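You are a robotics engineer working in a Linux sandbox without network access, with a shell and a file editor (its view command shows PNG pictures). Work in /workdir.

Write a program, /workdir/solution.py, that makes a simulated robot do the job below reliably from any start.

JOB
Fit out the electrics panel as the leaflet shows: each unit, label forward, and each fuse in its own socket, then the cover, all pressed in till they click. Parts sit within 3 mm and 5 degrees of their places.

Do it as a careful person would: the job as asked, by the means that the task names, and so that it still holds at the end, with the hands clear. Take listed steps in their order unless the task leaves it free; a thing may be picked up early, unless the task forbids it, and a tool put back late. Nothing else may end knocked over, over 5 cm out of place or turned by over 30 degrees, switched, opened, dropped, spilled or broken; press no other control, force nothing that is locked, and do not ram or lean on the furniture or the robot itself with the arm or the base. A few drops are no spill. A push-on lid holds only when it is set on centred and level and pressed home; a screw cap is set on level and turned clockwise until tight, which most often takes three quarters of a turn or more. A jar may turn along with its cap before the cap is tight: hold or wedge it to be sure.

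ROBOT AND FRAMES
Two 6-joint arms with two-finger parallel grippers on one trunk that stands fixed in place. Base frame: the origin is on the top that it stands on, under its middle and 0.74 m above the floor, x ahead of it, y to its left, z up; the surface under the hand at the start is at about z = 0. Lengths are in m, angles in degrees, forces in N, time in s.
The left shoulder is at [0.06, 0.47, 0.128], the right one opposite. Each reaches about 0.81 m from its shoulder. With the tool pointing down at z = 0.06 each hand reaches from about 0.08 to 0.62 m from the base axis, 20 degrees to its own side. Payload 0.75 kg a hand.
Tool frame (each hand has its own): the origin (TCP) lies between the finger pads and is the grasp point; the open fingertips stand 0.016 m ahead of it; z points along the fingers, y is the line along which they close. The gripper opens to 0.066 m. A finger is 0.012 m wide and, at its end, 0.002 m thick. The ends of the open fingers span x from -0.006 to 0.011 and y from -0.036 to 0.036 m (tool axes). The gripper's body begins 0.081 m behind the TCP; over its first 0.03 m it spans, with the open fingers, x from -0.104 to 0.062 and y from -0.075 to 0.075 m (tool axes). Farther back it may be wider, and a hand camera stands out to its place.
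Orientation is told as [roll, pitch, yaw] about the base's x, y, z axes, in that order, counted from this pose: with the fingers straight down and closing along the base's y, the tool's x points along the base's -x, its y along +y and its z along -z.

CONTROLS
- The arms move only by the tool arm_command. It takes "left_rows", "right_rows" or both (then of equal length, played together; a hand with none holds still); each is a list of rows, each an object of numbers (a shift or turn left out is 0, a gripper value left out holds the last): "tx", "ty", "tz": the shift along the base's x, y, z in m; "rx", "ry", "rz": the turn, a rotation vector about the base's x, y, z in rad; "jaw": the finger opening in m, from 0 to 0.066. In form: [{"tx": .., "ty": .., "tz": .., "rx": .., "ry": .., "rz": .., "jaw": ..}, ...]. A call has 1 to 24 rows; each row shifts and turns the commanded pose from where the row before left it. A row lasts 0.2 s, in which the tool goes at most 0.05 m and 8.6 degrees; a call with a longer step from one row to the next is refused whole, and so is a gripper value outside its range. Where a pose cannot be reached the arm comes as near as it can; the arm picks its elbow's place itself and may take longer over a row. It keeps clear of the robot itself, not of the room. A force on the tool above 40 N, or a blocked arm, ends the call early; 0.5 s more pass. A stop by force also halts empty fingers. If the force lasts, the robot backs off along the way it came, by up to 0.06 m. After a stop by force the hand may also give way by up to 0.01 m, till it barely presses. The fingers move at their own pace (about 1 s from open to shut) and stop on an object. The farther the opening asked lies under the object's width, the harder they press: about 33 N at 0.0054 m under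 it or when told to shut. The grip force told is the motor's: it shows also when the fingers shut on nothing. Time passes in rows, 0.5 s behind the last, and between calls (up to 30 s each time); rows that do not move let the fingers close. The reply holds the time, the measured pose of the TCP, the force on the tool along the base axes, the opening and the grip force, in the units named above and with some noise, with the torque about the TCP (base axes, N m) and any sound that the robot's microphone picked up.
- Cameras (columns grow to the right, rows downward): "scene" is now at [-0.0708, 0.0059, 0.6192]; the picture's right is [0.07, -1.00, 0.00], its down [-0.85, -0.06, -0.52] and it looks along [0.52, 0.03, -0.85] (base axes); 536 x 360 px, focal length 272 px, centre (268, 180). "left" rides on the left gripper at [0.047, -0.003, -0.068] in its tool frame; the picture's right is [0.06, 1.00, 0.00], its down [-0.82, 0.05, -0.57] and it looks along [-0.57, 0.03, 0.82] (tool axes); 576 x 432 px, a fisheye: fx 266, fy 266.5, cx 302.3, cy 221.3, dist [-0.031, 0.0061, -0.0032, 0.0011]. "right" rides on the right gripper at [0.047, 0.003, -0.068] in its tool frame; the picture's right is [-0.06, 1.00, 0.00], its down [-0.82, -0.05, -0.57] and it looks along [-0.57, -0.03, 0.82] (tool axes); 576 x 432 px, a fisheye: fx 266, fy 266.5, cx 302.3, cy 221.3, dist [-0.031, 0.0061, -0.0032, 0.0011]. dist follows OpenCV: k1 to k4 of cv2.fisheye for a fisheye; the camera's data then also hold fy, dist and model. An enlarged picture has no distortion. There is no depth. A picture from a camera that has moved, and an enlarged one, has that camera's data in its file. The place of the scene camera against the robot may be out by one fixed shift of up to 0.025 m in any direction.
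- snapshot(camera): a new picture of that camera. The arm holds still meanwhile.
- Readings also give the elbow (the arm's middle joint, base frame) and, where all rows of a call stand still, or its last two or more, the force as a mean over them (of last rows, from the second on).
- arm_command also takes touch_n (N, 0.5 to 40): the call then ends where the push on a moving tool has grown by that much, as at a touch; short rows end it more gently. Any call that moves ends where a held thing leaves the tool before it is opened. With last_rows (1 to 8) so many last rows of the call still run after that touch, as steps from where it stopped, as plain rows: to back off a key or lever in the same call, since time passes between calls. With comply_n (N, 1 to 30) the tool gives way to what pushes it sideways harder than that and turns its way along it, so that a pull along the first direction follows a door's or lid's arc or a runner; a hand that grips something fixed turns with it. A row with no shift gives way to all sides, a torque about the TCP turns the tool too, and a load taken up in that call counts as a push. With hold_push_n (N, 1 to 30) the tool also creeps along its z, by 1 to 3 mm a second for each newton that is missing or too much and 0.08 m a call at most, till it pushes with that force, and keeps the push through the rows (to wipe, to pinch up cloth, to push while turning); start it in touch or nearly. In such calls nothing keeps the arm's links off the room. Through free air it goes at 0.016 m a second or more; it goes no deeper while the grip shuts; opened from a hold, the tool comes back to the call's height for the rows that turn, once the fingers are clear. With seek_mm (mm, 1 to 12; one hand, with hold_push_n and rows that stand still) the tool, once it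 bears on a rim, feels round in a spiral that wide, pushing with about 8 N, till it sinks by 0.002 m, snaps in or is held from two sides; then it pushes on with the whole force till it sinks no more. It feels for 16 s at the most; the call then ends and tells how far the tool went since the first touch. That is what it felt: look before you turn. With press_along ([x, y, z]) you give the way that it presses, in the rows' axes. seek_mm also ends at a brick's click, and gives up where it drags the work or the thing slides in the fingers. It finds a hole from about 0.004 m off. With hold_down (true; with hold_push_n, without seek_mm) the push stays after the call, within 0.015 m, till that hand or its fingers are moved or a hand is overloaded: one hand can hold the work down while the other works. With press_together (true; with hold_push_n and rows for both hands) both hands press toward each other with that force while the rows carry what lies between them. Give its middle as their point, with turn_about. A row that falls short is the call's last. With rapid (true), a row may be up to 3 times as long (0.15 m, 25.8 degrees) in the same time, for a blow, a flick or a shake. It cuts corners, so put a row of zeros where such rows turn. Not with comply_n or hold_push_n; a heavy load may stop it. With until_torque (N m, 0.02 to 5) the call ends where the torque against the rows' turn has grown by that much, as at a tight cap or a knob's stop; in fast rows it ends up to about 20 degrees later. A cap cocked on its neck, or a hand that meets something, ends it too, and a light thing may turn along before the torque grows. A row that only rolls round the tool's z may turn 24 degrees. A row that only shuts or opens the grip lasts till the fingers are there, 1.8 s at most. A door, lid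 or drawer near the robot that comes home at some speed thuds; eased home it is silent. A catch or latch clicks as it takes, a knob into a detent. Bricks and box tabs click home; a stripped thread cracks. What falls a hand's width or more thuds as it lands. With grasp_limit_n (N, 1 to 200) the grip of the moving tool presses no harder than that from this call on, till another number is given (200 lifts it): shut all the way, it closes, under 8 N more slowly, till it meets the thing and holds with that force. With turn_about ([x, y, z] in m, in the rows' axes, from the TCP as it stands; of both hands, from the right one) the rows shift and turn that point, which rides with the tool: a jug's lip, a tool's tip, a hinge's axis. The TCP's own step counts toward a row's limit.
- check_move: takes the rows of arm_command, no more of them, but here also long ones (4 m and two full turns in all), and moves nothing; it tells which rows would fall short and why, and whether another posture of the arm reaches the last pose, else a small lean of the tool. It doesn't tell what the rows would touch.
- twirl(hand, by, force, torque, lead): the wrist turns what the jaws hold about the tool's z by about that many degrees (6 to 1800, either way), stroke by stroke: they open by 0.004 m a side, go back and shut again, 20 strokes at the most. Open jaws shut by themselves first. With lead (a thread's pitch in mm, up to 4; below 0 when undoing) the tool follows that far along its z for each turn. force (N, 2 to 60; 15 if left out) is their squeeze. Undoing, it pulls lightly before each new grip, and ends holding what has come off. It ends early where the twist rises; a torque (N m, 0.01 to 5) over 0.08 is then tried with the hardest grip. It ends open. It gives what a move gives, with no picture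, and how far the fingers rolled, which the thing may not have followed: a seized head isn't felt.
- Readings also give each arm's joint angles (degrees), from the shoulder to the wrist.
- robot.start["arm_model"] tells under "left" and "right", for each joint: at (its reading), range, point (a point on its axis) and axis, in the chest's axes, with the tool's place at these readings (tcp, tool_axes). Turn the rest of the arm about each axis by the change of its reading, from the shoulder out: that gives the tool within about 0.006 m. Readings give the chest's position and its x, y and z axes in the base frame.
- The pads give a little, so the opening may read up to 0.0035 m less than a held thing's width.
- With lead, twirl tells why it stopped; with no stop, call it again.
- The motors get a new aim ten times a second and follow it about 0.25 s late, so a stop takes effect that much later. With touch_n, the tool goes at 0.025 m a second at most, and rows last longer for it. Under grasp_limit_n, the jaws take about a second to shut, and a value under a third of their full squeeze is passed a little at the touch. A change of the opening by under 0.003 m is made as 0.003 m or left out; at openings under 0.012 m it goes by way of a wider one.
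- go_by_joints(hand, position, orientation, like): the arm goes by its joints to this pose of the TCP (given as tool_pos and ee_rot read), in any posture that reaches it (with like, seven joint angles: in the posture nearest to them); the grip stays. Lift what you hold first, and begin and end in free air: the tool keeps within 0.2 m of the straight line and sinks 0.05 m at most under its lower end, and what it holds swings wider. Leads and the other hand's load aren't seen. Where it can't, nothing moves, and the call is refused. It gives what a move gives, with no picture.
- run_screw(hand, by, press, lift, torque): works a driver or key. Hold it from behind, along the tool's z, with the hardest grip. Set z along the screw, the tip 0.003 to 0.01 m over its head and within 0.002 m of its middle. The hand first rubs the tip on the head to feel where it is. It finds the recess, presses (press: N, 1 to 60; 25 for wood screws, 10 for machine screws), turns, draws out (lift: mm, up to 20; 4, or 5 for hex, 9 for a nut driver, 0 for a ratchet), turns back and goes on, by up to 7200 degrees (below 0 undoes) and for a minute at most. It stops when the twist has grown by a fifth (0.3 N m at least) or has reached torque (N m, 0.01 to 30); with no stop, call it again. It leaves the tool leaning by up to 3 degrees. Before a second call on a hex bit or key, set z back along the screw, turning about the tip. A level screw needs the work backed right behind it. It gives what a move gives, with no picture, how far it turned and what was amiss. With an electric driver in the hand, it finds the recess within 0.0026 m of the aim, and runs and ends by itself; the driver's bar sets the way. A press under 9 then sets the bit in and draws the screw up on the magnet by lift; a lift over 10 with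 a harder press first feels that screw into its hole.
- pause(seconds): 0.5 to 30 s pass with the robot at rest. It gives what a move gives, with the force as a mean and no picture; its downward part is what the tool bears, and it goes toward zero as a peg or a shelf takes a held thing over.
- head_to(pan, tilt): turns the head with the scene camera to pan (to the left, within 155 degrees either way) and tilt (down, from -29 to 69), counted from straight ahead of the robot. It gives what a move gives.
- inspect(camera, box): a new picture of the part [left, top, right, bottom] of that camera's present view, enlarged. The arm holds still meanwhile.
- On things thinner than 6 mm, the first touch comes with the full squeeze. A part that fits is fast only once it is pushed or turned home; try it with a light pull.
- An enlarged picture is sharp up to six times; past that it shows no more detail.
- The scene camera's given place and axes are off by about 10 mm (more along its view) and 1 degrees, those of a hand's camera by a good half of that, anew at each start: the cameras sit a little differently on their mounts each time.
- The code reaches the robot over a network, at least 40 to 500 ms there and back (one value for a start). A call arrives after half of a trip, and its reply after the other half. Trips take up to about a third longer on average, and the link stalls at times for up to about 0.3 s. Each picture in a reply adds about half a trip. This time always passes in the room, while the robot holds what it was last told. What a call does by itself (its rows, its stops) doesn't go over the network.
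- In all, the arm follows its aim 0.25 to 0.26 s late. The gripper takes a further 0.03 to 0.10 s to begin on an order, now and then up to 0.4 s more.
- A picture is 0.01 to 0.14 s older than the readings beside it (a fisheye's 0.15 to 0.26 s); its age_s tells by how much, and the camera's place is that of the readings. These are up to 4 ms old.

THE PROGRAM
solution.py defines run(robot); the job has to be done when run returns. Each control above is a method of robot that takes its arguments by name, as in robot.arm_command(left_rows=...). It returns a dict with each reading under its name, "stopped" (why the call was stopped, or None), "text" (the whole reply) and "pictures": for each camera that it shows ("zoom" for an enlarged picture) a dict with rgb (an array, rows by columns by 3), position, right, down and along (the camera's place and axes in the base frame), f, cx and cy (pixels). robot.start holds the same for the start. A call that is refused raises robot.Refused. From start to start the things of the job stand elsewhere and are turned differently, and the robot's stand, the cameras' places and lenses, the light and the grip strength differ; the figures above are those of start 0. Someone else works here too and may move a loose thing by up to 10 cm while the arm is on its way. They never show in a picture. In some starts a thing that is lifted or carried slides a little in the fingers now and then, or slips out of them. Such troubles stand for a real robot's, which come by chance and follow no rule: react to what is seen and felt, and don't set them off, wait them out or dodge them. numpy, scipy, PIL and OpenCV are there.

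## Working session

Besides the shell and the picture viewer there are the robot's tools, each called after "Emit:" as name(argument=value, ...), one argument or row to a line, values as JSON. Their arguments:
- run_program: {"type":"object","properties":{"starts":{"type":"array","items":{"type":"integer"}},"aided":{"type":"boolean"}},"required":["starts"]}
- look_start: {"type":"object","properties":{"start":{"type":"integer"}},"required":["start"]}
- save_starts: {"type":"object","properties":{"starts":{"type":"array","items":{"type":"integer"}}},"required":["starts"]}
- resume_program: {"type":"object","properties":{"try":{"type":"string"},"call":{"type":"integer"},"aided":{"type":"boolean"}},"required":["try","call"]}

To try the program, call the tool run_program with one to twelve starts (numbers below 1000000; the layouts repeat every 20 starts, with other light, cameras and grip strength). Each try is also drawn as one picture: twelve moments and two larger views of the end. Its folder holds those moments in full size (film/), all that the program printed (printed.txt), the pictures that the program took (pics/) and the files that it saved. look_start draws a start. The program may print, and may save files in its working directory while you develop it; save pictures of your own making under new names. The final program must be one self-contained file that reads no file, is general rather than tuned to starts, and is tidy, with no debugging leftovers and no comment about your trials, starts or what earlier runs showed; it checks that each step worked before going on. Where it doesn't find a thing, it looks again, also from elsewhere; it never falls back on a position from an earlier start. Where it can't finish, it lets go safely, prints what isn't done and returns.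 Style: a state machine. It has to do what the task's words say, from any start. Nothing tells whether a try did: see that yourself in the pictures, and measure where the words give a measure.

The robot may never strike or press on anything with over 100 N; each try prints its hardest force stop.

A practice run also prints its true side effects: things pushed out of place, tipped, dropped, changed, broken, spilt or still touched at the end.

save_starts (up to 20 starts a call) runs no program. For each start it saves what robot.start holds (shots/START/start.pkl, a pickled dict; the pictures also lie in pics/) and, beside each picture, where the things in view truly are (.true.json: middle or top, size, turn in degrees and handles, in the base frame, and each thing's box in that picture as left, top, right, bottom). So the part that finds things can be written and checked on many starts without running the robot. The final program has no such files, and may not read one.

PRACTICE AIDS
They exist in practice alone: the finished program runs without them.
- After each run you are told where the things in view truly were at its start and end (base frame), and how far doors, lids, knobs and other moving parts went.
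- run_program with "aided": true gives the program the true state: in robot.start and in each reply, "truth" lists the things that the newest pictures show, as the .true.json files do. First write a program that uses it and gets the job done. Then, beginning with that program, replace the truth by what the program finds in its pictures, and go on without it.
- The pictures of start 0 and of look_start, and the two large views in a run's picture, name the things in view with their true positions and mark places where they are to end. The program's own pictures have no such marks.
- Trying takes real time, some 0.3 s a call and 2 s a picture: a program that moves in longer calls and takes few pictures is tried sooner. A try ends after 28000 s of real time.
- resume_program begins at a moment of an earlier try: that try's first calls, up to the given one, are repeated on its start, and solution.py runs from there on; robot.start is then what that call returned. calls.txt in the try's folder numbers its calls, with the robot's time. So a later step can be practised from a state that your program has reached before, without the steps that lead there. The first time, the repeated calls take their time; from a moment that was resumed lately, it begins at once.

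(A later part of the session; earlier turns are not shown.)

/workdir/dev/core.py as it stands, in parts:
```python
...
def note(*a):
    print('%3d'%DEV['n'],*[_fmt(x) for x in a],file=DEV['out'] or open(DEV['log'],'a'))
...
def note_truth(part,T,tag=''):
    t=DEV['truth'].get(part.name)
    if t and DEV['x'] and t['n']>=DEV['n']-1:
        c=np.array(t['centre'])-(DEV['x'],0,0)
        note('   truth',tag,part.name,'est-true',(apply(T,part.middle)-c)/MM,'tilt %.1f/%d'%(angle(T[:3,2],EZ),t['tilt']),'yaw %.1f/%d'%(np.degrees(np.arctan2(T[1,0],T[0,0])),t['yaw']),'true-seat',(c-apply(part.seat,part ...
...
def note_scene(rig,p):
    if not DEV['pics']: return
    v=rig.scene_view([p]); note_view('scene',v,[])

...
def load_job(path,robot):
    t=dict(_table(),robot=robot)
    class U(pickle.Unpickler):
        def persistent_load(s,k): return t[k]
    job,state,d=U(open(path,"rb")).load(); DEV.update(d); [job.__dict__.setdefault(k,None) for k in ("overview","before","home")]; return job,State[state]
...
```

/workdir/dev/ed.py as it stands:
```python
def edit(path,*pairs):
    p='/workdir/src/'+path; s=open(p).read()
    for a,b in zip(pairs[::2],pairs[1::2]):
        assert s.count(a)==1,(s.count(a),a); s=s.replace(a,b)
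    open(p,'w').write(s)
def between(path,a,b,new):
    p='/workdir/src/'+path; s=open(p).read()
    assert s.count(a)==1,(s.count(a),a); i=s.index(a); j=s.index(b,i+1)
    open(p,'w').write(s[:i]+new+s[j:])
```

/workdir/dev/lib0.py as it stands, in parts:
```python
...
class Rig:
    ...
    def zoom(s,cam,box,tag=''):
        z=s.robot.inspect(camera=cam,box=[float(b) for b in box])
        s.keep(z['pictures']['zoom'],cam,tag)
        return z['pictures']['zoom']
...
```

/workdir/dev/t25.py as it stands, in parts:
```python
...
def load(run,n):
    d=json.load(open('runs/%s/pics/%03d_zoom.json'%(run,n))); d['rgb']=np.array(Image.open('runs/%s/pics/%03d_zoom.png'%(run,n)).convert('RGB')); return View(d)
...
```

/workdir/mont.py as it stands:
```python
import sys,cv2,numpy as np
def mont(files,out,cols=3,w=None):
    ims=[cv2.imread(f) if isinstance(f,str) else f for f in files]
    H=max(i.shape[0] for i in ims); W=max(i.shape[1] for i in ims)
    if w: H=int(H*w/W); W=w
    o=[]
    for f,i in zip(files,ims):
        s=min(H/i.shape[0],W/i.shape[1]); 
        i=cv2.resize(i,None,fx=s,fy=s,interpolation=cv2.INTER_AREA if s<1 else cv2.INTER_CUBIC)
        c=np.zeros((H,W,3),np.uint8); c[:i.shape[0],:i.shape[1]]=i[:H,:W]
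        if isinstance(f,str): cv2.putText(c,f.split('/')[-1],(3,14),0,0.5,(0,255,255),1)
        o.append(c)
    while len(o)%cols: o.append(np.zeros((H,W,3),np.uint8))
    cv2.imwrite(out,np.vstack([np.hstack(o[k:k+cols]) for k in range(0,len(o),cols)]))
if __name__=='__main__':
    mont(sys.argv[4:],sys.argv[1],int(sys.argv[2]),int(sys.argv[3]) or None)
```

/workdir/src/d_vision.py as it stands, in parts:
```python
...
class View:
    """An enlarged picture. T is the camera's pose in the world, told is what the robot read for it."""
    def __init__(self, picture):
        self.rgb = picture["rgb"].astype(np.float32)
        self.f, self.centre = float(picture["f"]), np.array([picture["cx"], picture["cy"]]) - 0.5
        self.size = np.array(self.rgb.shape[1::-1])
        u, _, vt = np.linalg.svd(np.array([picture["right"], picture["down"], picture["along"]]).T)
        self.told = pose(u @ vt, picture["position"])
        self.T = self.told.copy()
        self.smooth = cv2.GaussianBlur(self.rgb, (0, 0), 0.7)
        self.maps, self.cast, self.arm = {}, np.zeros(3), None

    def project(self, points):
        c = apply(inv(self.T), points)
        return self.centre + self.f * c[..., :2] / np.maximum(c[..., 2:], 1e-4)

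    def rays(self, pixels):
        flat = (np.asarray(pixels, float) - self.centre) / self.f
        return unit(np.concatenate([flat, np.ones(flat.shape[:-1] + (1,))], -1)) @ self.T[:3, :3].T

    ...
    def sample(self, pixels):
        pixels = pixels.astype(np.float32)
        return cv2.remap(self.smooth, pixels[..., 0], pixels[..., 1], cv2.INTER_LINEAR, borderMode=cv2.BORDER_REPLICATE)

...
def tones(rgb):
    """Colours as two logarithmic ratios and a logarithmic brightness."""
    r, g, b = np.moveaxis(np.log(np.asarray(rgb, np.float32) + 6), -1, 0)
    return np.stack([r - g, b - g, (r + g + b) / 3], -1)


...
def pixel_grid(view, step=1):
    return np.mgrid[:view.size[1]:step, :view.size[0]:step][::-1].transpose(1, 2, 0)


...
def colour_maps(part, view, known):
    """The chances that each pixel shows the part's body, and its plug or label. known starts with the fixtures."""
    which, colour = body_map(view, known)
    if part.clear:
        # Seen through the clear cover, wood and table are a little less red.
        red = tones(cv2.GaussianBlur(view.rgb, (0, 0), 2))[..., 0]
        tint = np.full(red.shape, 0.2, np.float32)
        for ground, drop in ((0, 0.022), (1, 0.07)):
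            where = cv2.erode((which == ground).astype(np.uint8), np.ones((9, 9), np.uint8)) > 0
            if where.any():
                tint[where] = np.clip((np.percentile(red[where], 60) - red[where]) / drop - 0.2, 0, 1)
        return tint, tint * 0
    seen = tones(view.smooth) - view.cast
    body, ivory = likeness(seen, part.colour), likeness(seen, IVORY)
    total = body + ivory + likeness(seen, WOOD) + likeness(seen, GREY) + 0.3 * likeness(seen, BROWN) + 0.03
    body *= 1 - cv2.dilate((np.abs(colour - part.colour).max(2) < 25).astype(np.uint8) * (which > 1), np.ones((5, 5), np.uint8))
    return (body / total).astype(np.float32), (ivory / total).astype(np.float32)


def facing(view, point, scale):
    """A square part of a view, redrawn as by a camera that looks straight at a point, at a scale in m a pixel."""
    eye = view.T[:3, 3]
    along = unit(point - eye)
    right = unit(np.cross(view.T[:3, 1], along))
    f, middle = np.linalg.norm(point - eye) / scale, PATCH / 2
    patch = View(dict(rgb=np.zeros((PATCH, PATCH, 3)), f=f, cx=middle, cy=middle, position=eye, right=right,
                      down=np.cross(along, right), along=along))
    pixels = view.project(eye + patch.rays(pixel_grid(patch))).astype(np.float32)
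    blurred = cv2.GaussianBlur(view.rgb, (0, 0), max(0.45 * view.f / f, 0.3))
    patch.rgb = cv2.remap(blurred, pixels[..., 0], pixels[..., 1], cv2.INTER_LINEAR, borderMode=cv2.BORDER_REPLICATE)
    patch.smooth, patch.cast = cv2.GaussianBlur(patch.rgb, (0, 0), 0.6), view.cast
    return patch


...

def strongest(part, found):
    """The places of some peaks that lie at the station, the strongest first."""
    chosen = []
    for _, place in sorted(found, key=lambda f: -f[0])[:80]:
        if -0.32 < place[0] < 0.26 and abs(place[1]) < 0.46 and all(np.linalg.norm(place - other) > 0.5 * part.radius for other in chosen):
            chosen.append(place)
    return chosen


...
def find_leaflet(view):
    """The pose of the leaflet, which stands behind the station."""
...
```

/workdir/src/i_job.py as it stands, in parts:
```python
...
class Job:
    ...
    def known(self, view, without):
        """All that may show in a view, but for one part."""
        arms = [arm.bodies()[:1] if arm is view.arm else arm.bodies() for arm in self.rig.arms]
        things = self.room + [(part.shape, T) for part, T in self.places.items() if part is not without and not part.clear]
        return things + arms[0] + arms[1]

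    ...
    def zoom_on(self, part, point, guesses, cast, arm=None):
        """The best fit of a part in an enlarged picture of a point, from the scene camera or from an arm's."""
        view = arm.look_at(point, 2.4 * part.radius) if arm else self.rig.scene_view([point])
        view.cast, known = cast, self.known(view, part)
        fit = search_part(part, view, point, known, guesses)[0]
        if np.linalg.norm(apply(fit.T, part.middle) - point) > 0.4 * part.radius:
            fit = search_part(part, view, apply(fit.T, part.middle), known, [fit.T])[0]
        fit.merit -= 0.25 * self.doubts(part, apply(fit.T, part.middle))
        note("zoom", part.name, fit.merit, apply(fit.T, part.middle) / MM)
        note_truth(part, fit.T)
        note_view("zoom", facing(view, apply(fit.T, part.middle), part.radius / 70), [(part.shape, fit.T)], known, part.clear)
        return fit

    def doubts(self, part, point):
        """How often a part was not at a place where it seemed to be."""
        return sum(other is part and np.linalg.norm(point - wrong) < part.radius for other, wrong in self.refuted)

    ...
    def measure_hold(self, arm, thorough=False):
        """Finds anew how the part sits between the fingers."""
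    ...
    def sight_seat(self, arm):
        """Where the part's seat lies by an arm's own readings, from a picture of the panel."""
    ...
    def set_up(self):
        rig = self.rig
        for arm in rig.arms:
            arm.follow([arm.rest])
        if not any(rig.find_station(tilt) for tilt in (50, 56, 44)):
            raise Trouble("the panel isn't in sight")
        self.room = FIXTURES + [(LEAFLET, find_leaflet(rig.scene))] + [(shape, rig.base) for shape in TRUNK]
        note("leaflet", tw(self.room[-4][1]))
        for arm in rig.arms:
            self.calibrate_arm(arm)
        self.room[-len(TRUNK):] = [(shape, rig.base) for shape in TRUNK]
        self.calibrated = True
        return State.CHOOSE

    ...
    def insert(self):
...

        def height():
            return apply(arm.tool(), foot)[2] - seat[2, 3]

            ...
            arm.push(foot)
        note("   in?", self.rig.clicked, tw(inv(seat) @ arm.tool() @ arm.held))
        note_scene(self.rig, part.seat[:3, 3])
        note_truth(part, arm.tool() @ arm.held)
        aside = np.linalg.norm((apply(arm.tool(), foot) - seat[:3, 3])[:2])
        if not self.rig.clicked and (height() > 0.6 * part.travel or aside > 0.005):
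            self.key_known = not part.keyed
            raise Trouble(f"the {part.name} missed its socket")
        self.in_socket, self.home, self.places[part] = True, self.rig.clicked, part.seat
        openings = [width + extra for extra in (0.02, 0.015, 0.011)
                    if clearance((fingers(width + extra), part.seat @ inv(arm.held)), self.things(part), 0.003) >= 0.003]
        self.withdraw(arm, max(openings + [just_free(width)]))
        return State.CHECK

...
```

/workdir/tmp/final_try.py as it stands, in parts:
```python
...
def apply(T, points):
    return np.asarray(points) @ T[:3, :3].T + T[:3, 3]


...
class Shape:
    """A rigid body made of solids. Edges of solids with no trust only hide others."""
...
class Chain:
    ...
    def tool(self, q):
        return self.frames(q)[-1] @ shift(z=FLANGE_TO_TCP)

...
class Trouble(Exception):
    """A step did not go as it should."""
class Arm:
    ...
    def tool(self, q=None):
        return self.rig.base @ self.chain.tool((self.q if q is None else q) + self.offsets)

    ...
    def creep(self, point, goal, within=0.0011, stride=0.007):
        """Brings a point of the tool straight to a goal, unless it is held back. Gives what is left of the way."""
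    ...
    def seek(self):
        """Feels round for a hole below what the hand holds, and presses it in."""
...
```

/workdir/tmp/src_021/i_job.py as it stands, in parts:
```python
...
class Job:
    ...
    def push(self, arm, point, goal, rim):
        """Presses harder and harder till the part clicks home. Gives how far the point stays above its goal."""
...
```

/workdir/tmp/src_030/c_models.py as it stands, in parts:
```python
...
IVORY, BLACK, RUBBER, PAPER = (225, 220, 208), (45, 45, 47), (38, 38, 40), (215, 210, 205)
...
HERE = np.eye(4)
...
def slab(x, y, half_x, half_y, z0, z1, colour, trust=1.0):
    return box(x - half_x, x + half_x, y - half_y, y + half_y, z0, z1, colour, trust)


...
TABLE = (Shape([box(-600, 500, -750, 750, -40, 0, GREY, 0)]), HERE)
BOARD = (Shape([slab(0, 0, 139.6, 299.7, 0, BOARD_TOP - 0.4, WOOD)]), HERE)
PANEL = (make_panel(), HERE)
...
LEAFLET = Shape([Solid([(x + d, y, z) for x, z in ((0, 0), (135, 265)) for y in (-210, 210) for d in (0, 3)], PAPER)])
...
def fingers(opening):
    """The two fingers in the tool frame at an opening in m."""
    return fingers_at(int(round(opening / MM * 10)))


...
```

```bash
cd /workdir; n=$(grep -n "^627 zoom" runs/031_start302/log.txt | head -1 | cut -d: -f1); tail -n +$n runs/031_start302/log.txt | grep -v "^[0-9]* *creep\|slid?\|truth\|zoom fuse cover 0.[2-5]\|changes\|overview" | cut -c1-190 | head -120
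```

```text
634 zoom fuse cover 0.64 [34 -197 61]
639 zoom fuse cover 0.60 [54 -197 69]
650 ===== PICK fuse cover 1137.20 real 2094
650 plan fuse cover 4.72 24 1.55 0.63 [0.20 0.28] ((left [0.00 0.97 -0.26] [-1.00 0.00 0.00] [0.00 -9.00 12]) (right [0.00 -0.00 -1.00] [-1.00 0.00 0.00] [0.00 9.00 18]))
650 plan fuse cover 3.66 5 0.71 0.42 [0.20 0.28] ((left [0.00 -0.87 -0.50] [1.00 0.00 0.00] [0.00 9.00 12]) (right [0.00 0.26 -0.97] [1.00 0.00 0.00] [0.00 -9.00 18]))
652 look left 0.91 0.40 [-11 -5.35 9.18 16 4.39 34]
652 plan fuse cover 2.87 5 -0.08 0.42 [0.20 0.28] ((left [0.00 -0.87 -0.50] [1.00 0.00 0.00] [0.00 9.00 12]) (right [0.00 0.26 -0.97] [1.00 0.00 0.00] [0.00 -9.00 18]))
652 plan fuse cover 3.57 22 0.41 0.63 [0.20 0.28] ((left [0.00 0.97 -0.26] [-1.00 0.00 0.00] [0.00 -9.00 12]) (right [0.00 -0.00 -1.00] [-1.00 0.00 0.00] [0.00 9.00 18]))
653    TEXT stopped in row 6 (left hand): the force on the tool passed its limit at 42 N (the readings are from after the stop); the commanded pose is now the mea
653 TROUBLE the left arm was stopped: stopped in row 6 (left hand): the force on the tool passed its limit at 42 N (the readings are from after the stop); the commanded pose is now the measu
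653 ===== RECOVER fuse cover 1147.30 real 2114
653 ===== FIND fuse cover 1147.30 real 2114
656 zoom fuse cover 0.72 [371 467 37]
665 zoom fuse cover 0.62 [30 -188 72]
670 ===== PICK fuse cover 1151.80 real 2191
670 plan fuse cover 2.91 5 -0.04 0.42 [0.20 0.28] ((left [0.00 -0.87 -0.50] [1.00 0.00 0.00] [0.00 9.00 12]) (right [0.00 0.26 -0.97] [1.00 0.00 0.00] [0.00 -9.00 18]))
670 plan fuse cover 3.65 22 0.49 0.63 [0.20 0.28] ((left [0.00 0.97 -0.26] [-1.00 0.00 0.00] [0.00 -9.00 12]) (right [0.00 -0.00 -1.00] [-1.00 0.00 0.00] [0.00 9.00 18]))
671    TEXT stopped in row 17 (left hand): the force on the tool passed its limit at 40 N (the readings are from after the stop); the commanded pose is now the me
671 TROUBLE the left arm was stopped: stopped in row 17 (left hand): the force on the tool passed its limit at 40 N (the readings are from after the stop); the commanded pose is now the meas
671 ===== RECOVER fuse cover 1183.40 real 2204
671 ===== FIND fuse cover 1183.40 real 2204
674 zoom fuse cover 0.77 [390 507 21]
688 ===== PICK fuse cover 1187.70 real 2278
688 plan fuse cover 6.22 31 1.43 0.75 [1.95 0.28] ((left [0.97 -0.26 0.00] [0.00 0.00 -1.00] [-10 9.00 12]) (right [0.00 0.26 -0.97] [-1.00 0.00 0.00] [0.00 -9.00 18]))
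688 plan fuse cover 6.38 37 1.43 0.63 [1.95 0.28] ((left [-0.97 0.26 0.00] [0.00 0.00 -1.00] [10 -9.00 12]) (right [0.00 -0.00 -1.00] [-1.00 0.00 0.00] [0.00 9.00 18]))
690 look left 0.80 0.41 [-4.52 -6.83 1.95 -0.32 3.44 -10]
690 plan fuse cover 5.99 38 1.45 0.75 [1.70 0.28] ((left [0.97 -0.26 0.00] [0.00 0.00 -1.00] [0.00 9.00 12]) (right [0.00 0.26 -0.97] [-1.00 0.00 0.00] [0.00 -9.00 18]))
690 plan fuse cover 5.58 16 1.59 0.42 [1.50 0.28] ((left [-0.71 -0.71 0.00] [0.00 0.00 1.00] [0.00 0.00 12]) (right [0.00 0.26 -0.97] [1.00 0.00 0.00] [0.00 -9.00 18]))
692 look left 0.80 0.42 [-0.11 -0.74 0.01 -0.88 4.13 6.42]
694 look left 0.46 0.24 [-1.40 1.03 0.61 -1.42 -4.92 -7.39]
694 TROUBLE the fuse cover isn't where it was
694 ===== RECOVER fuse cover 1230.70 real 2313
697 ===== FIND fuse cover 1236.30 real 2320
700 zoom fuse cover 0.77 [390 501 21]
710 zoom fuse cover 0.62 [-36 224 72]
714 ===== PICK fuse cover 1241.40 real 2392
714 plan fuse cover 6.37 24 1.67 0.63 [1.95 0.28] ((left [0.87 0.50 0.00] [0.00 0.00 1.00] [-10 -9.00 12]) (right [0.00 -0.00 -1.00] [-1.00 0.00 0.00] [0.00 9.00 18]))
714 plan fuse cover 6.39 37 1.44 0.63 [1.95 0.28] ((left [-0.97 0.26 0.00] [0.00 0.00 -1.00] [10 -9.00 12]) (right [0.00 -0.00 -1.00] [-1.00 0.00 0.00] [0.00 9.00 18]))
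716 look left 0.80 0.42 [1.39 -0.40 2.21 -0.11 3.70 5.45]
718 look left 0.81 0.43 [-2.49 0.29 1.71 0.29 5.79 -2.81]
725    TEXT stopped in row 1 (left hand): the force on the tool passed its limit at 54 N (the readings are from after the stop); the commanded pose is now the mea
725 TROUBLE the left arm was stopped: stopped in row 1 (left hand): the force on the tool passed its limit at 54 N (the readings are from after the stop); the commanded pose is now the measu
725 ===== RECOVER fuse cover 1284.10 real 2427
729 ===== FIND fuse cover 1290.70 real 2437
732 zoom fuse cover 0.77 [390 473 21]
742 zoom fuse cover 0.63 [-38 224 76]
746 ===== PICK fuse cover 1295.00 real 2513
746 plan fuse cover 7.55 17 1.60 0.42 [3.45 0.28] ((left [0.87 -0.50 0.00] [0.00 0.00 -1.00] [-10 9.00 12]) (right [0.00 0.26 -0.97] [1.00 0.00 0.00] [0.00 -9.00 18]))
746 plan fuse cover 6.30 41 1.60 0.63 [1.95 0.28] ((left [-0.87 0.50 0.00] [0.00 0.00 -1.00] [10 -9.00 12]) (right [0.00 -0.00 -1.00] [-1.00 0.00 0.00] [0.00 9.00 18]))
748 look left 0.78 0.42 [0.52 2.12 1.17 -0.46 -3.42 -1.34]
750 look left 0.81 0.42 [-4.13 -2.22 1.72 0.47 -4.64 -12]
750 TROUBLE the fuse cover isn't where it was
750 ===== RECOVER fuse cover 1332.60 real 2538
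753 ===== CHOOSE fuse cover 1338.20 real 2546
753 ===== FIND fuse cover 1338.20 real 2546
756 zoom fuse cover 0.77 [391 470 20]
766 zoom fuse cover 0.63 [-38 224 75]
770 ===== PICK fuse cover 1343.60 real 2623
770 plan fuse cover 7.18 78 2.48 0.63 [1.95 0.28] ((left [-0.87 0.50 0.00] [0.00 0.00 -1.00] [10 -9.00 12]) (right [0.00 -0.00 -1.00] [-1.00 0.00 0.00] [0.00 9.00 18]))
770 plan fuse cover 6.93 55 2.48 0.42 [1.95 0.28] ((left [0.87 -0.50 0.00] [0.00 0.00 -1.00] [-10 9.00 12]) (right [0.00 0.26 -0.97] [1.00 0.00 0.00] [0.00 -9.00 18]))
772 look left 0.79 0.42 [-1.49 3.91 2.22 0.17 3.65 3.66]
774 look left 0.77 0.42 [3.85 5.58 0.77 -0.10 4.67 -6.21]
780    TEXT stopped in row 1 (left hand): the force on the tool passed its limit at 44 N (the readings are from after the stop); the commanded pose is now the mea
780 TROUBLE the left arm was stopped: stopped in row 1 (left hand): the force on the tool passed its limit at 44 N (the readings are from after the stop); the commanded pose is now the measu
780 ===== RECOVER fuse cover 1388.20 real 2660
784 ===== FIND fuse cover 1394.20 real 2669
787 zoom fuse cover 0.78 [390 447 21]
801 ===== PICK fuse cover 1399.60 real 2748
801 plan fuse cover 6.39 18 1.44 0.63 [1.95 0.28] ((left [0.97 0.26 0.00] [0.00 0.00 1.00] [-10 -9.00 12]) (right [0.00 -0.00 -1.00] [-1.00 0.00 0.00] [0.00 9.00 18]))
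801 plan fuse cover 6.23 33 1.44 0.75 [1.95 0.28] ((left [-0.97 -0.26 0.00] [0.00 0.00 1.00] [10 9.00 12]) (right [0.00 0.26 -0.97] [-1.00 0.00 0.00] [0.00 -9.00 18]))
803 look left 0.76 0.42 [1.56 -0.81 2.50 0.10 4.05 -1.63]
805 look left 0.79 0.42 [1.55 -0.98 2.12 0.43 4.99 2.67]
810    TEXT stopped in row 1 (left hand): the force on the tool passed its limit at 40 N (the readings are from after the stop); the commanded pose is now the mea
810 TROUBLE the left arm was stopped: stopped in row 1 (left hand): the force on the tool passed its limit at 40 N (the readings are from after the stop); the commanded pose is now the measu
810 ===== RECOVER fuse cover 1442.60 real 2781
815 ===== FIND fuse cover 1449.40 real 2791
818 zoom fuse cover 0.76 [391 448 20]
828 zoom fuse cover 0.64 [-35 224 71]
832 ===== PICK fuse cover 1453.80 real 2864
832 plan fuse cover 8.16 44 1.71 0.63 [3.45 0.28] ((left [0.97 0.26 0.00] [0.00 0.00 1.00] [-10 -9.00 12]) (right [0.00 -0.00 -1.00] [-1.00 0.00 0.00] [0.00 9.00 18]))
832 plan fuse cover 6.50 42 1.71 0.75 [1.95 0.28] ((left [-0.97 -0.26 0.00] [0.00 0.00 1.00] [10 9.00 12]) (right [0.00 0.26 -0.97] [-1.00 0.00 0.00] [0.00 -9.00 18]))
834 look left 0.80 0.42 [-1.97 -0.11 1.96 0.12 -3.98 0.03]
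836 look left 0.81 0.43 [1.82 1.74 1.72 -0.33 -4.96 3.82]
841    TEXT stopped in row 1 (left hand): the force on the tool passed its limit at 40 N (the readings are from after the stop); the commanded pose is now the mea
841 TROUBLE the left arm was stopped: stopped in row 1 (left hand): the force on the tool passed its limit at 40 N (the readings are from after the stop); the commanded pose is now the measu
841 ===== RECOVER fuse cover 1496.40 real 2899
844 ===== FIND fuse cover 1501.70 real 2907
847 zoom fuse cover 0.76 [388 451 22]
857 zoom fuse cover 0.63 [-36 224 73]
861 ===== PICK fuse cover 1506.10 real 2972
861 plan fuse cover 6.35 25 1.90 0.63 [1.70 0.28] ((left [-0.87 0.50 0.00] [0.00 0.00 -1.00] [0.00 -9.00 12]) (right [0.00 -0.00 -1.00] [-1.00 0.00 0.00] [0.00 9.00 18]))
861 plan fuse cover 7.60 28 1.90 0.42 [3.20 0.28] ((left [0.87 -0.50 0.00] [0.00 0.00 -1.00] [0.00 9.00 12]) (right [0.00 0.26 -0.97] [1.00 0.00 0.00] [0.00 -9.00 18]))
863 look left 0.77 0.42 [-2.44 0.22 1.62 -0.46 -3.77 -1.34]
865 look left 0.79 0.43 [-2.19 0.69 1.60 -0.15 -4.69 -4.22]
870    TEXT stopped in row 1 (left hand): the force on the tool passed its limit at 47 N (the readings are from after the stop); the commanded pose is now the mea
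870 TROUBLE the left arm was stopped: stopped in row 1 (left hand): the force on the tool passed its limit at 47 N (the readings are from after the stop); the commanded pose is now the measu
870 ===== RECOVER fuse cover 1548.40 real 2998
874 ===== FIND fuse cover 1554.40 real 3006
877 zoom fuse cover 0.76 [389 448 22]
891 ===== PICK fuse cover 1559.60 real 3067
891 plan fuse cover 7.77 35 1.48 0.75 [3.45 0.28] ((left [-0.97 -0.26 0.00] [0.00 0.00 1.00] [10 9.00 12]) (right [0.00 0.26 -0.97] [-1.00 0.00 0.00] [0.00 -9.00 18]))
891 plan fuse cover 7.59 23 1.64 0.42 [3.45 0.28] ((left [0.87 -0.50 0.00] [0.00 0.00 -1.00] [-10 9.00 12]) (right [0.00 0.26 -0.97] [1.00 0.00 0.00] [0.00 -9.00 18]))
893 look left 0.78 0.41 [2.12 7.79 1.86 0.25 3.40 1.57]
893 plan fuse cover 6.77 25 1.46 0.63 [1.95 0.89] ((left [0.97 0.26 0.00] [0.00 0.00 -1.00] [-10 -9.00 12]) (right [0.00 -0.00 -1.00] [-1.00 0.00 0.00] [0.00 18 18]))
893 plan fuse cover 5.92 6 1.46 0.42 [1.95 0.28] ((left [-0.97 -0.26 0.00] [0.00 0.00 -1.00] [10 9.00 12]) (right [0.00 0.26 -0.97] [1.00 0.00 0.00] [0.00 -9.00 18]))
895 look left 0.81 0.43 [-0.08 -3.83 1.43 0.09 3.91 -1.42]
897 look left 0.81 0.41 [-0.75 -0.78 1.41 0.29 5.86 0.50]
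902    TEXT stopped in row 1 (left hand): the force on the tool passed its limit at 40 N (the readings are from after the stop); the commanded pose is now the mea
902 TROUBLE the left arm was stopped: stopped in row 1 (left hand): the force on the tool passed its limit at 40 N (the readings are from after the stop); the commanded pose is now the measu
902 ===== RECOVER fuse cover 1609.80 real 3093
906 ===== FIND fuse cover 1616.40 real 3098
909 zoom fuse cover 0.77 [369 445 38]
923 ===== PICK fuse cover 1621.90 real 3140
923 plan fuse cover 3.77 22 0.61 0.63 [0.20 0.28] ((left [0.00 0.97 -0.26] [-1.00 0.00 0.00] [0.00 -9.00 12]) (right [0.00 -0.00 -1.00] [-1.00 0.00 0.00] [0.00 9.00 18]))
923 plan fuse cover 3.02 5 0.07 0.42 [0.20 0.28] ((left [0.00 -0.87 -0.50] [1.00 0.00 0.00] [0.00 9.00 12]) (right [0.00 0.26 -0.97] [1.00 0.00 0.00] [0.00 -9.00 18]))
924    TEXT stopped in row 17 (left hand): the force on the tool passed its limit at 51 N (the readings are from after the stop); the commanded pose is now the me
924 TROUBLE the left arm was stopped: stopped in row 17 (left hand): the force on the tool passed its limit at 51 N (the readings are from after the stop); the commanded pose is now the meas
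924 ===== RECOVER fuse cover 1652.50 real 3144
924 ===== FIND fuse cover 1652.50 real 3144
927 zoom fuse cover 0.76 [368 448 39]
```

```bash
cd /workdir; ls runs/031_start302/pics | sed -n '1,3p'; ls runs/031_start302/pics | grep -E "^(43[5-9]|55[5-9]|56[0-5])_" | grep png; ls runs/031_start302/dbg | grep -E "^(494|498|527|556|558|565|574|626|716)_" | grep jpg; cat dev/core.py
```

```text
000_left.json
000_left.png
000_right.json
435_zoom.png
437_zoom.png
438_zoom.png
494_scene.jpg
498_check.jpg
527_check.jpg
556_check.jpg
558_zoom.jpg
565_zoom.jpg
574_look.jpg
626_zoom.jpg
716_look.jpg
import glob as _g, pickle, sys, os, time
for _f in sorted(_g.glob('/workdir/src/*.py')):
    exec(compile(open(_f).read(),_f,'exec'))
np.set_printoptions(precision=2,suppress=True,linewidth=250)
sys.path.insert(0,'/workdir')
from mont import mont
def draw(view,bodies,others=(),scale=1.0,spacing=3,crop=None,see=False,gain=1.0):
    im=np.clip(view.rgb[:,:,::-1]*gain,0,255).astype(np.uint8)
    im=cv2.resize(im,None,fx=scale,fy=scale,interpolation=cv2.INTER_CUBIC)
    for k,(s,T) in enumerate(bodies):
        o=Outline(view,s,T,[b for j,b in enumerate(bodies) if j!=k]+list(others),spacing,see and k==0)
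        for p in o.pixels:
            cv2.circle(im,tuple(int(x) for x in np.round(((p+0.5)*scale-0.5)*16)),10,[(0,255,0),(255,0,255),(0,255,255),(255,255,0),(0,0,255)][k%5],-1,cv2.LINE_AA,4)
    if crop is not None:
        c=view.project(crop[0])*scale; h=crop[1]
        im=cv2.getRectSubPix(im,(2*h,2*h),(float(round(c[0]))+.5,float(round(c[1]))+.5))
    return im
def tw(T):
    x=untwist(T); return np.r_[x[:3]/MM,x[3:]/DEG]
DEV=dict(n=0,t=0,truth={},x=None,log='log.txt',out=None,pics=True)
def _fmt(x):
    if isinstance(x,(float,np.floating)): return '%.2f'%x
    if isinstance(x,np.ndarray): return '['+' '.join('%.2f'%v if abs(v)<10 else '%.0f'%v for v in x.ravel())+']'
    if isinstance(x,(list,tuple)): return '('+' '.join(_fmt(v) for v in x)+')'
    return str(x)
def note(*a):
    print('%3d'%DEV['n'],*[_fmt(x) for x in a],file=DEV['out'] or open(DEV['log'],'a'))
def note_reply(name,args,reply):
    DEV['n']+=1; DEV['t']=reply.get('time_s',DEV['t'])
    for t in reply.get('truth',()) or ():
        DEV['truth'][t['name']]=dict(t,n=DEV['n'])
        if t['name']=='electrics panel' and DEV['x'] is None: DEV['x']=min((0.2445,0.2945,0.3445),key=lambda x:abs(x-t['centre'][0]))
    odd=[l[:150] for l in reply.get('text','').split('\n') if l.startswith(('heard','stopped')) or ' short' in l or 'itself' in l]
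    if odd: note('   TEXT',' | '.join(odd))
def note_truth(part,T,tag=''):
    t=DEV['truth'].get(part.name)
    if t and DEV['x'] and t['n']>=DEV['n']-1:
        c=np.array(t['centre'])-(DEV['x'],0,0)
        note('   truth',tag,part.name,'est-true',(apply(T,part.middle)-c)/MM,'tilt %.1f/%d'%(angle(T[:3,2],EZ),t['tilt']),'yaw %.1f/%d'%(np.degrees(np.arctan2(T[1,0],T[0,0])),t['yaw']),'true-seat',(c-apply(part.seat,part.middle))/MM)
def note_view(tag,view,bodies,others=(),see=False):
    if not DEV['pics']: return
    os.makedirs('dbg',exist_ok=True)
    im=draw(view,bodies,others,see=see,gain=1.25,spacing=7); cv2.putText(im,'%d %s'%(DEV['n'],tag),(3,18),0,.7,(0,255,255),2)
    cv2.imwrite('dbg/%03d_%s.jpg'%(DEV['n'],tag.replace(' ','_')),im)
    pickle.dump(dict(rgb=view.rgb.astype(np.uint8),f=view.f,centre=view.centre,T=view.T,cast=view.cast,poses=[T for _,T in bodies],arm=(view.arm.tool(),view.arm.opening,view.arm.mount) if view.arm else None,truth=DEV['truth'],x=DEV['x']),open('dbg/%03d_%s.pkl'%(DEV['n'],tag.replace(' ','_')),'wb'))
def note_scene(rig,p):
    if not DEV['pics']: return
    v=rig.scene_view([p]); note_view('scene',v,[])

def _table():
    t={'part%d'%k:p for k,p in enumerate(PARTS)}
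    t.update({'shape%d'%k:s for k,s in enumerate([b[0] for b in FIXTURES]+[LEAFLET]+TRUNK)}); return t
def note_state(job,state):
    note('=====',state.name,job.part and job.part.name,DEV['t'],'real %d'%(time.time()-DEV.setdefault('t0',time.time())))
    if DEV['out']: return
    os.makedirs('ckpt',exist_ok=True)
    ids={id(v):k for k,v in _table().items()}; ids[id(job.rig.robot)]='robot'
    [v and v.maps.clear() for v in (job.rig.scene,job.overview,job.before)]
    class P(pickle.Pickler):
        def persistent_id(s,o): return ids.get(id(o))
    sc=job.rig.scene
    if sc: sc.rgb=sc.smooth=None
    lens=[a.lens for a in job.rig.arms]
    for a in job.rig.arms: a.lens=dict(a.lens,rgb=np.zeros(a.lens['rgb'].shape[:2]+(0,)))
    with open('ckpt/%03d.pkl'%DEV['n'],'wb') as f: P(f).dump((job,state.name,{k:DEV[k] for k in ('n','x','truth')}))
def load_job(path,robot):
    t=dict(_table(),robot=robot)
    class U(pickle.Unpickler):
        def persistent_load(s,k): return t[k]
    job,state,d=U(open(path,"rb")).load(); DEV.update(d); [job.__dict__.setdefault(k,None) for k in ("overview","before","home")]; return job,State[state]
def _get(s):
    d=dict(s.__dict__,smooth=None,maps={})
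    if d['rgb'] is not None: d['rgb']=cv2.imencode('.jpg',np.clip(d['rgb'],0,255).astype(np.uint8),[1,97])[1]
    return d
def _set(s,d):
    s.__dict__.update(d)
    if s.rgb is not None: s.rgb=cv2.imdecode(s.rgb,1).astype(np.float32); s.smooth=cv2.GaussianBlur(s.rgb,(0,0),0.7)
View.__getstate__,View.__setstate__=_get,_set
```

```bash
cd /workdir/runs/031_start302; ls pics | grep png | tail -150 | head -20 | tr '\n' ' '; python ../../mont.py /workdir/tmp/m.png 3 450 dbg/494_scene.jpg dbg/556_check.jpg dbg/558_zoom.jpg dbg/565_zoom.jpg dbg/574_look.jpg dbg/716_look.jpg
```

```text
760_zoom.png 761_zoom.png 762_zoom.png 763_zoom.png 764_zoom.png 765_zoom.png 766_zoom.png 767_zoom.png 768_zoom.png 769_zoom.png 771_zoom.png 773_zoom.png 775_zoom.png 788_zoom.png 789_zoom.png 790_zoom.png 791_zoom.png 792_zoom.png 793_zoom.png 794_zoom.png 
```

View /workdir/tmp/m.png

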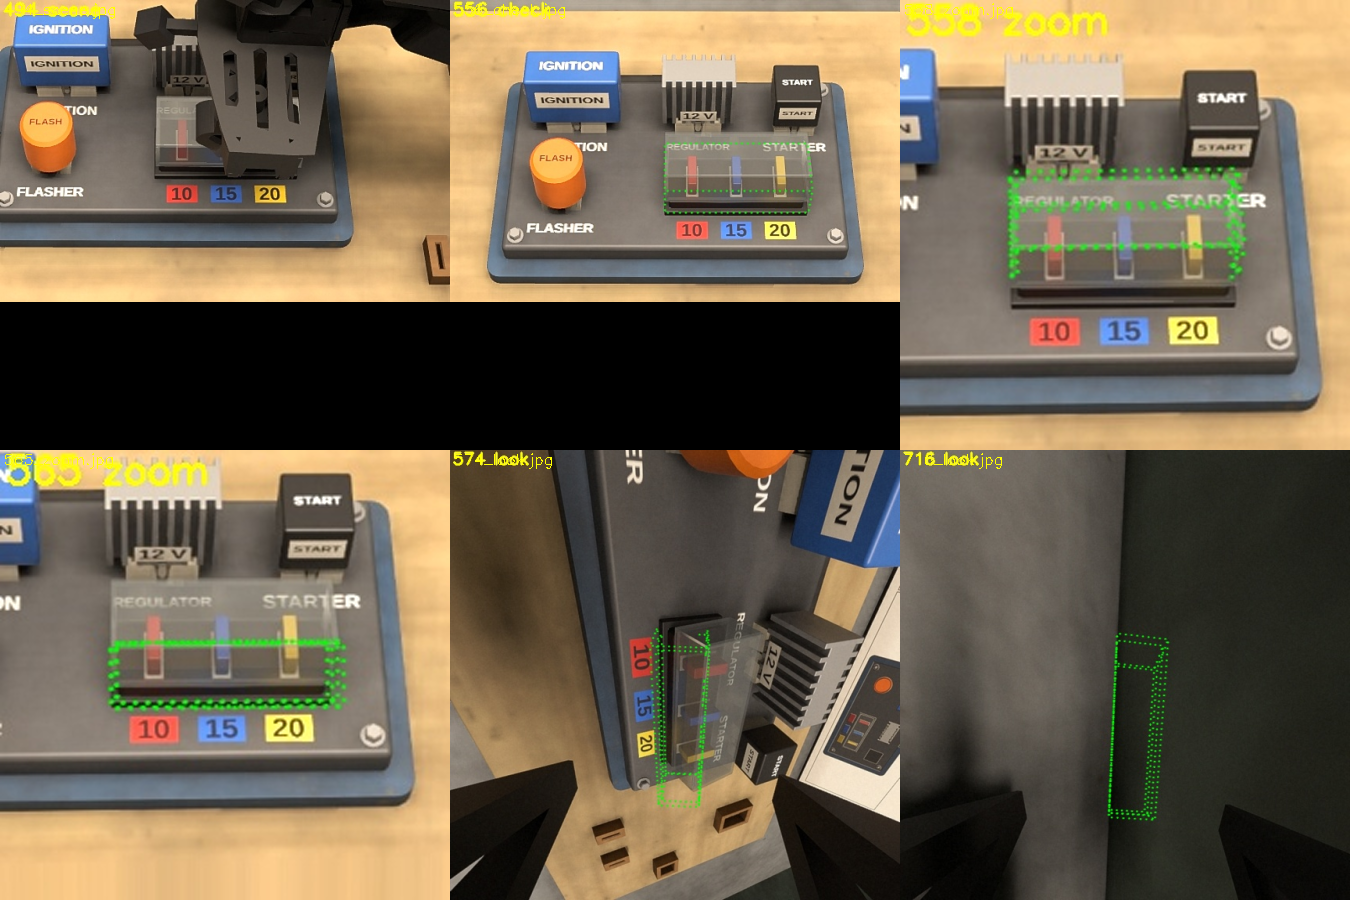

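```bash
cd /workdir; export OMP_NUM_THREADS=1 OPENBLAS_NUM_THREADS=1; cat > dev/t46.py <<'E'
import sys; sys.path.insert(0,'/workdir/dev')
from core import *
import core, glob, json
from PIL import Image
ims=[]
for s in (300,301,302,304,305,306):
    d='runs/031_start%d'%s
    ck=sorted(glob.glob(d+'/ckpt/*.pkl'))[3]
    job,_=load_job(ck,None)
    sc=job.rig.scene; sc.T=job.rig.scene_pose
    f=sorted(glob.glob(d+'/pics/*zoom.png'))
    c=[x for x in f if abs(json.load(open(x[:-3]+'json'))['f']-sc.f)<1]
    if not c: print(s,'none',f[:3]); continue
    im=cv2.imread(c[0])
    for x,col in ((0.36,(0,255,0)),(0.40,(0,0,255))):
        p=sc.project(np.array([(x,y,0) for y in np.linspace(-.7,.7,30)]))
        for u in p: cv2.circle(im,(int(u[0]),int(u[1])),2,col,-1)
    cv2.imwrite('tmp/w%d.png'%s,im[:im.shape[0]//2]); ims.append('tmp/w%d.png'%s)
print(ims)
E
python dev/t46.py; python mont.py tmp/m.png 2 700 tmp/w30?.png
```

```text
['tmp/w300.png', 'tmp/w301.png', 'tmp/w302.png', 'tmp/w304.png', 'tmp/w305.png', 'tmp/w306.png']
```

View /workdir/tmp/m.png

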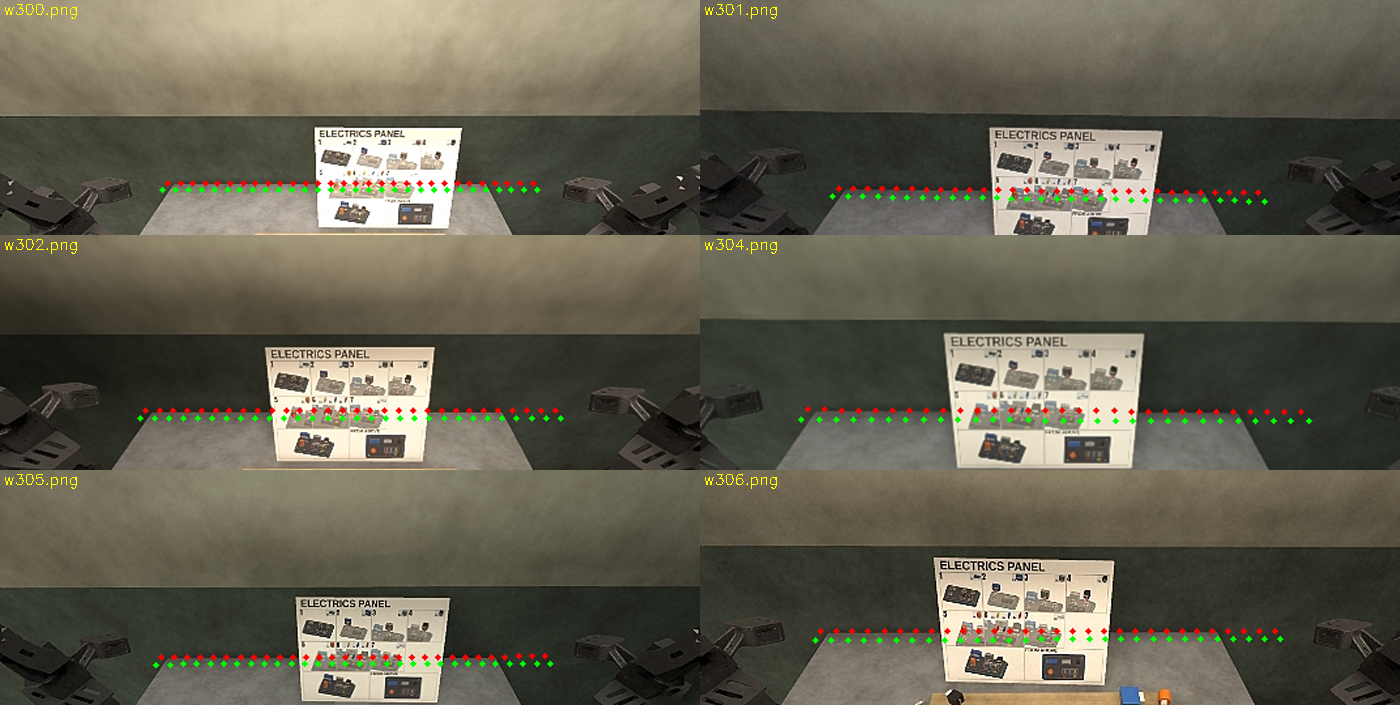

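```bash
cd /workdir; cp -r src tmp/src_031; cd dev; python - <<'E'
from ed import *
edit('c_models.py',
'''BOARD = (Shape([slab(0, 0, 139.6''','''WALL = (Shape([box(385, 450, -900, 900, -40, 700, BLACK, 0)]), HERE)
BOARD = (Shape([slab(0, 0, 139.6''')
edit('d_vision.py',
'''        self.maps, self.cast, self.arm = {}, np.zeros(3), None
''','''        self.maps, self.cast, self.arm, self.before = {}, np.zeros(3), None, None
''',
'''        # Seen through the clear cover, wood and table are a little less red.
        red = tones(cv2.GaussianBlur(view.rgb, (0, 0), 2))[..., 0]
        tint = np.full(red.shape, 0.2, np.float32)
''','''        # Seen through the clear cover, wood and table are a little less red, and the panel differs from how it was before.
        seen = tones(cv2.GaussianBlur(view.rgb, (0, 0), 2))
        red, tint = seen[..., 0], np.full(seen.shape[:2], 0.2, np.float32)
        if view.before:
            earlier = view.before.sample(view.before.project(view.T[:3, 3] + view.rays(pixel_grid(view))))
            change = seen - tones(cv2.GaussianBlur(earlier, (0, 0), 1.7))
            tint = np.clip(np.linalg.norm(change - np.median(change, (0, 1)), axis=2) / 0.1 - 0.4, 0, 1)
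''',
'''    patch.smooth, patch.cast = cv2.GaussianBlur(patch.rgb, (0, 0), 0.6), view.cast
''','''    patch.smooth, patch.cast, patch.before = cv2.GaussianBlur(patch.rgb, (0, 0), 0.6), view.cast, view.before
''',
'''def strongest(part, found):
''','''def at_station(point):
    return -0.32 < point[0] < 0.27 and abs(point[1]) < 0.46


def strongest(part, found):
''',
'''if -0.32 < place[0] < 0.26 and abs(place[1]) < 0.46 and all(''','''if at_station(place) and all(''')
edit('i_job.py',
'''        view.cast, known = cast, self.known(view, part)
''','''        view.cast, known = cast, self.known(view, part)
        view.before = self.before if part is self.part and not arm else None
''',
'''        fit.merit -= 0.25 * self.doubts(part, apply(fit.T, part.middle))
''','''        middle = apply(fit.T, part.middle)
        fit.merit = fit.merit - 0.25 * self.doubts(part, middle) if at_station(middle) else 0
''',
'''FIXTURES + [(LEAFLET, find_leaflet(rig.scene))]''','''FIXTURES + [WALL, (LEAFLET, find_leaflet(rig.scene))]''')
between('i_job.py','        def height():\n','        self.in_socket, self.home, self.places[part] = True, self.rig.clicked, part.seat',
'''        def entered(share):
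            x, y, z = apply(arm.tool(), arm.held[:3, 3]) - seat[:3, 3]
            return z < share * part.travel and np.hypot(x, y) < 0.005

        if arm.creep(foot, apply(seat, EZ * (part.travel + 0.002))) > 0.007 and part.clear:
            arm.held = arm.held @ part.flip
            raise Trouble(f"the {part.name} is held up by the fuses: its closed side is down")
        if not part.stands and arm.creep(foot, apply(seat, EZ * (part.travel - 0.004))) < 0.002:
            arm.push(foot)
        if not self.rig.clicked:
            arm.seek()
        if not self.rig.clicked and entered(0.87):
            arm.push(foot)
        note("   in?", self.rig.clicked, tw(inv(seat) @ arm.tool() @ arm.held))
        note_scene(self.rig, part.seat[:3, 3])
        note_truth(part, arm.tool() @ arm.held)
        if not self.rig.clicked and entered(0.6):
            # The part may as well have slid up between the fingers.
            self.measure_hold(arm)
            seat = self.sight_seat(arm)
            note("   seen in?", tw(inv(seat) @ arm.tool() @ arm.held))
        if not self.rig.clicked and not entered(0.6):
            self.key_known = not part.keyed
            raise Trouble(f"the {part.name} missed its socket")
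''')
E
cd /workdir; sed -n '/    def insert/,/    def check/p' src/i_job.py; grep -n "cover" runs/031_start302/calls.txt | head -3; ls runs/031_start302/ckpt | tr '\n' ' '; head -5 runs/031_start302/calls.txt; cat dev/ed.py; ls dev/cfg*
```

```text
    def insert(self):
        part, arm, width = self.part, self.holder, self.holds[0].width
        self.park(self.rig.other(arm))
        seat = self.align(arm)
        if seat is None:
            raise Trouble(f"the {part.name} has slid in the fingers")
        self.rig.clicked, self.presses, arm.engaged = False, 0, True
        foot = arm.held[:3, 3]

        def entered(share):
            x, y, z = apply(arm.tool(), arm.held[:3, 3]) - seat[:3, 3]
            return z < share * part.travel and np.hypot(x, y) < 0.005

        if arm.creep(foot, apply(seat, EZ * (part.travel + 0.002))) > 0.007 and part.clear:
            arm.held = arm.held @ part.flip
            raise Trouble(f"the {part.name} is held up by the fuses: its closed side is down")
        if not part.stands and arm.creep(foot, apply(seat, EZ * (part.travel - 0.004))) < 0.002:
            arm.push(foot)
        if not self.rig.clicked:
            arm.seek()
        if not self.rig.clicked and entered(0.87):
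            arm.push(foot)
        note("   in?", self.rig.clicked, tw(inv(seat) @ arm.tool() @ arm.held))
        note_scene(self.rig, part.seat[:3, 3])
        note_truth(part, arm.tool() @ arm.held)
        if not self.rig.clicked and entered(0.6):
            # The part may as well have slid up between the fingers.
            self.measure_hold(arm)
            seat = self.sight_seat(arm)
            note("   seen in?", tw(inv(seat) @ arm.tool() @ arm.held))
        if not self.rig.clicked and not entered(0.6):
            self.key_known = not part.keyed
            raise Trouble(f"the {part.name} missed its socket")
        self.in_socket, self.home, self.places[part] = True, self.rig.clicked, part.seat
        openings = [width + extra for extra in (0.02, 0.015, 0.011)
                    if clearance((fingers(width + extra), part.seat @ inv(arm.held)), self.things(part), 0.003) >= 0.003]
        self.withdraw(arm, max(openings + [just_free(width)]))
        return State.CHECK

    def check(self):
000.pkl 035.pkl 051.pkl 065.pkl 066.pkl 086.pkl 087.pkl 113.pkl 115.pkl 132.pkl 146.pkl 147.pkl 166.pkl 167.pkl 191.pkl 193.pkl 196.pkl 210.pkl 218.pkl 237.pkl 238.pkl 268.pkl 271.pkl 273.pkl 287.pkl 291.pkl 310.pkl 311.pkl 336.pkl 339.pkl 341.pkl 355.pkl 356.pkl 370.pkl 372.pkl 374.pkl 388.pkl 389.pkl 402.pkl 404.pkl 406.pkl 420.pkl 421.pkl 434.pkl 436.pkl 438.pkl 453.pkl 454.pkl 496.pkl 498.pkl 525.pkl 527.pkl 554.pkl 556.pkl 572.pkl 574.pkl 590.pkl 592.pkl 608.pkl 650.pkl 653.pkl 670.pkl 671.pkl 688.pkl 694.pkl 697.pkl 714.pkl 725.pkl 729.pkl 746.pkl 750.pkl 753.pkl 770.pkl 780.pkl 784.pkl 801.pkl 810.pkl 815.pkl 832.pkl 841.pkl 844.pkl 861.pkl 870.pkl 874.pkl 891.pkl 902.pkl 906.pkl 923.pkl 924.pkl 941.pkl 942.pkl 959.pkl 960.pkl 1 4.2 s arm_command
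2 7.0 s arm_command
3 8.3 s head_to
4 8.4 s inspect
5 9.5 s inspect
def edit(path,*pairs):
    p='/workdir/src/'+path; s=open(p).read()
    for a,b in zip(pairs[::2],pairs[1::2]):
        assert s.count(a)==1,(s.count(a),a); s=s.replace(a,b)
    open(p,'w').write(s)
def between(path,a,b,new):
    p='/workdir/src/'+path; s=open(p).read()
    assert s.count(a)==1,(s.count(a),a); i=s.index(a); j=s.index(b,i+1)
    open(p,'w').write(s[:i]+new+s[j:])
dev/cfg_drop.py
```

```bash
cd /workdir; cat > tmp/cfg.py <<'E'
resume='031_start302/ckpt/454.pkl'
def edit(job,state):
    View.before=None
    job.room.insert(len(FIXTURES),WALL)
E
sed -n 453,456p runs/031_start302/calls.txt
```

```text
453 814.3 s arm_command
454 814.4 s inspect
455 821.5 s arm_command
456 827.0 s arm_command
```

Emit:
resume_program(
  try="031_start302",
  call=454,
  aided=true,
)

```text
start 302: the program ran to its end; ended at 885 s after 45 calls; force stops 0; side effects: none; picture: runs/032_start302/film.png
truly, at the start (base frame, m): ignition unit middle [0.172, -0.153, 0.026], turned -92.0 degrees; voltage regulator middle [0.356, 0.313, 0.021], turned 1.0 degrees; starter relay middle [0.333, 0.227, 0.028], turned 97.0 degrees; flasher relay middle [0.376, -0.289, 0.029], turned 14.0 degrees; red fuse middle [0.214, -0.16, 0.029], turned -90.0 degrees; blue fuse middle [0.279, 0.165, 0.029], turned -90.0 degrees; yellow fuse middle [0.214, -0.205, 0.029], turned -90.0 degrees; fuse cover middle [0.149, 0.148, 0.025], turned 170.0 degrees; electrics panel middle [0.295, 0.0, 0.034], turned -90.0 degrees; electrics board middle [0.294, 0.0, 0.014], turned -90.0 degrees; electrics leaflet middle [0.564, 0.001, 0.133], turned -90.0 degrees
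truly, at the end (base frame, m): ignition unit middle [0.324, 0.062, 0.069], turned -90.0 degrees; voltage regulator middle [0.324, -0.014, 0.067], turned -90.0 degrees; starter relay middle [0.324, -0.074, 0.061], turned -90.0 degrees; flasher relay middle [0.268, 0.068, 0.063], turned -90.0 degrees; red fuse middle [0.273, -0.01, 0.055], turned -90.0 degrees; blue fuse middle [0.273, -0.036, 0.055], turned -90.0 degrees; yellow fuse middle [0.273, -0.062, 0.055], turned -90.0 degrees; fuse cover middle [0.272, -0.036, 0.057], turned -90.0 degrees
insert: the fuse cover missed its socket
All parts are in.
```

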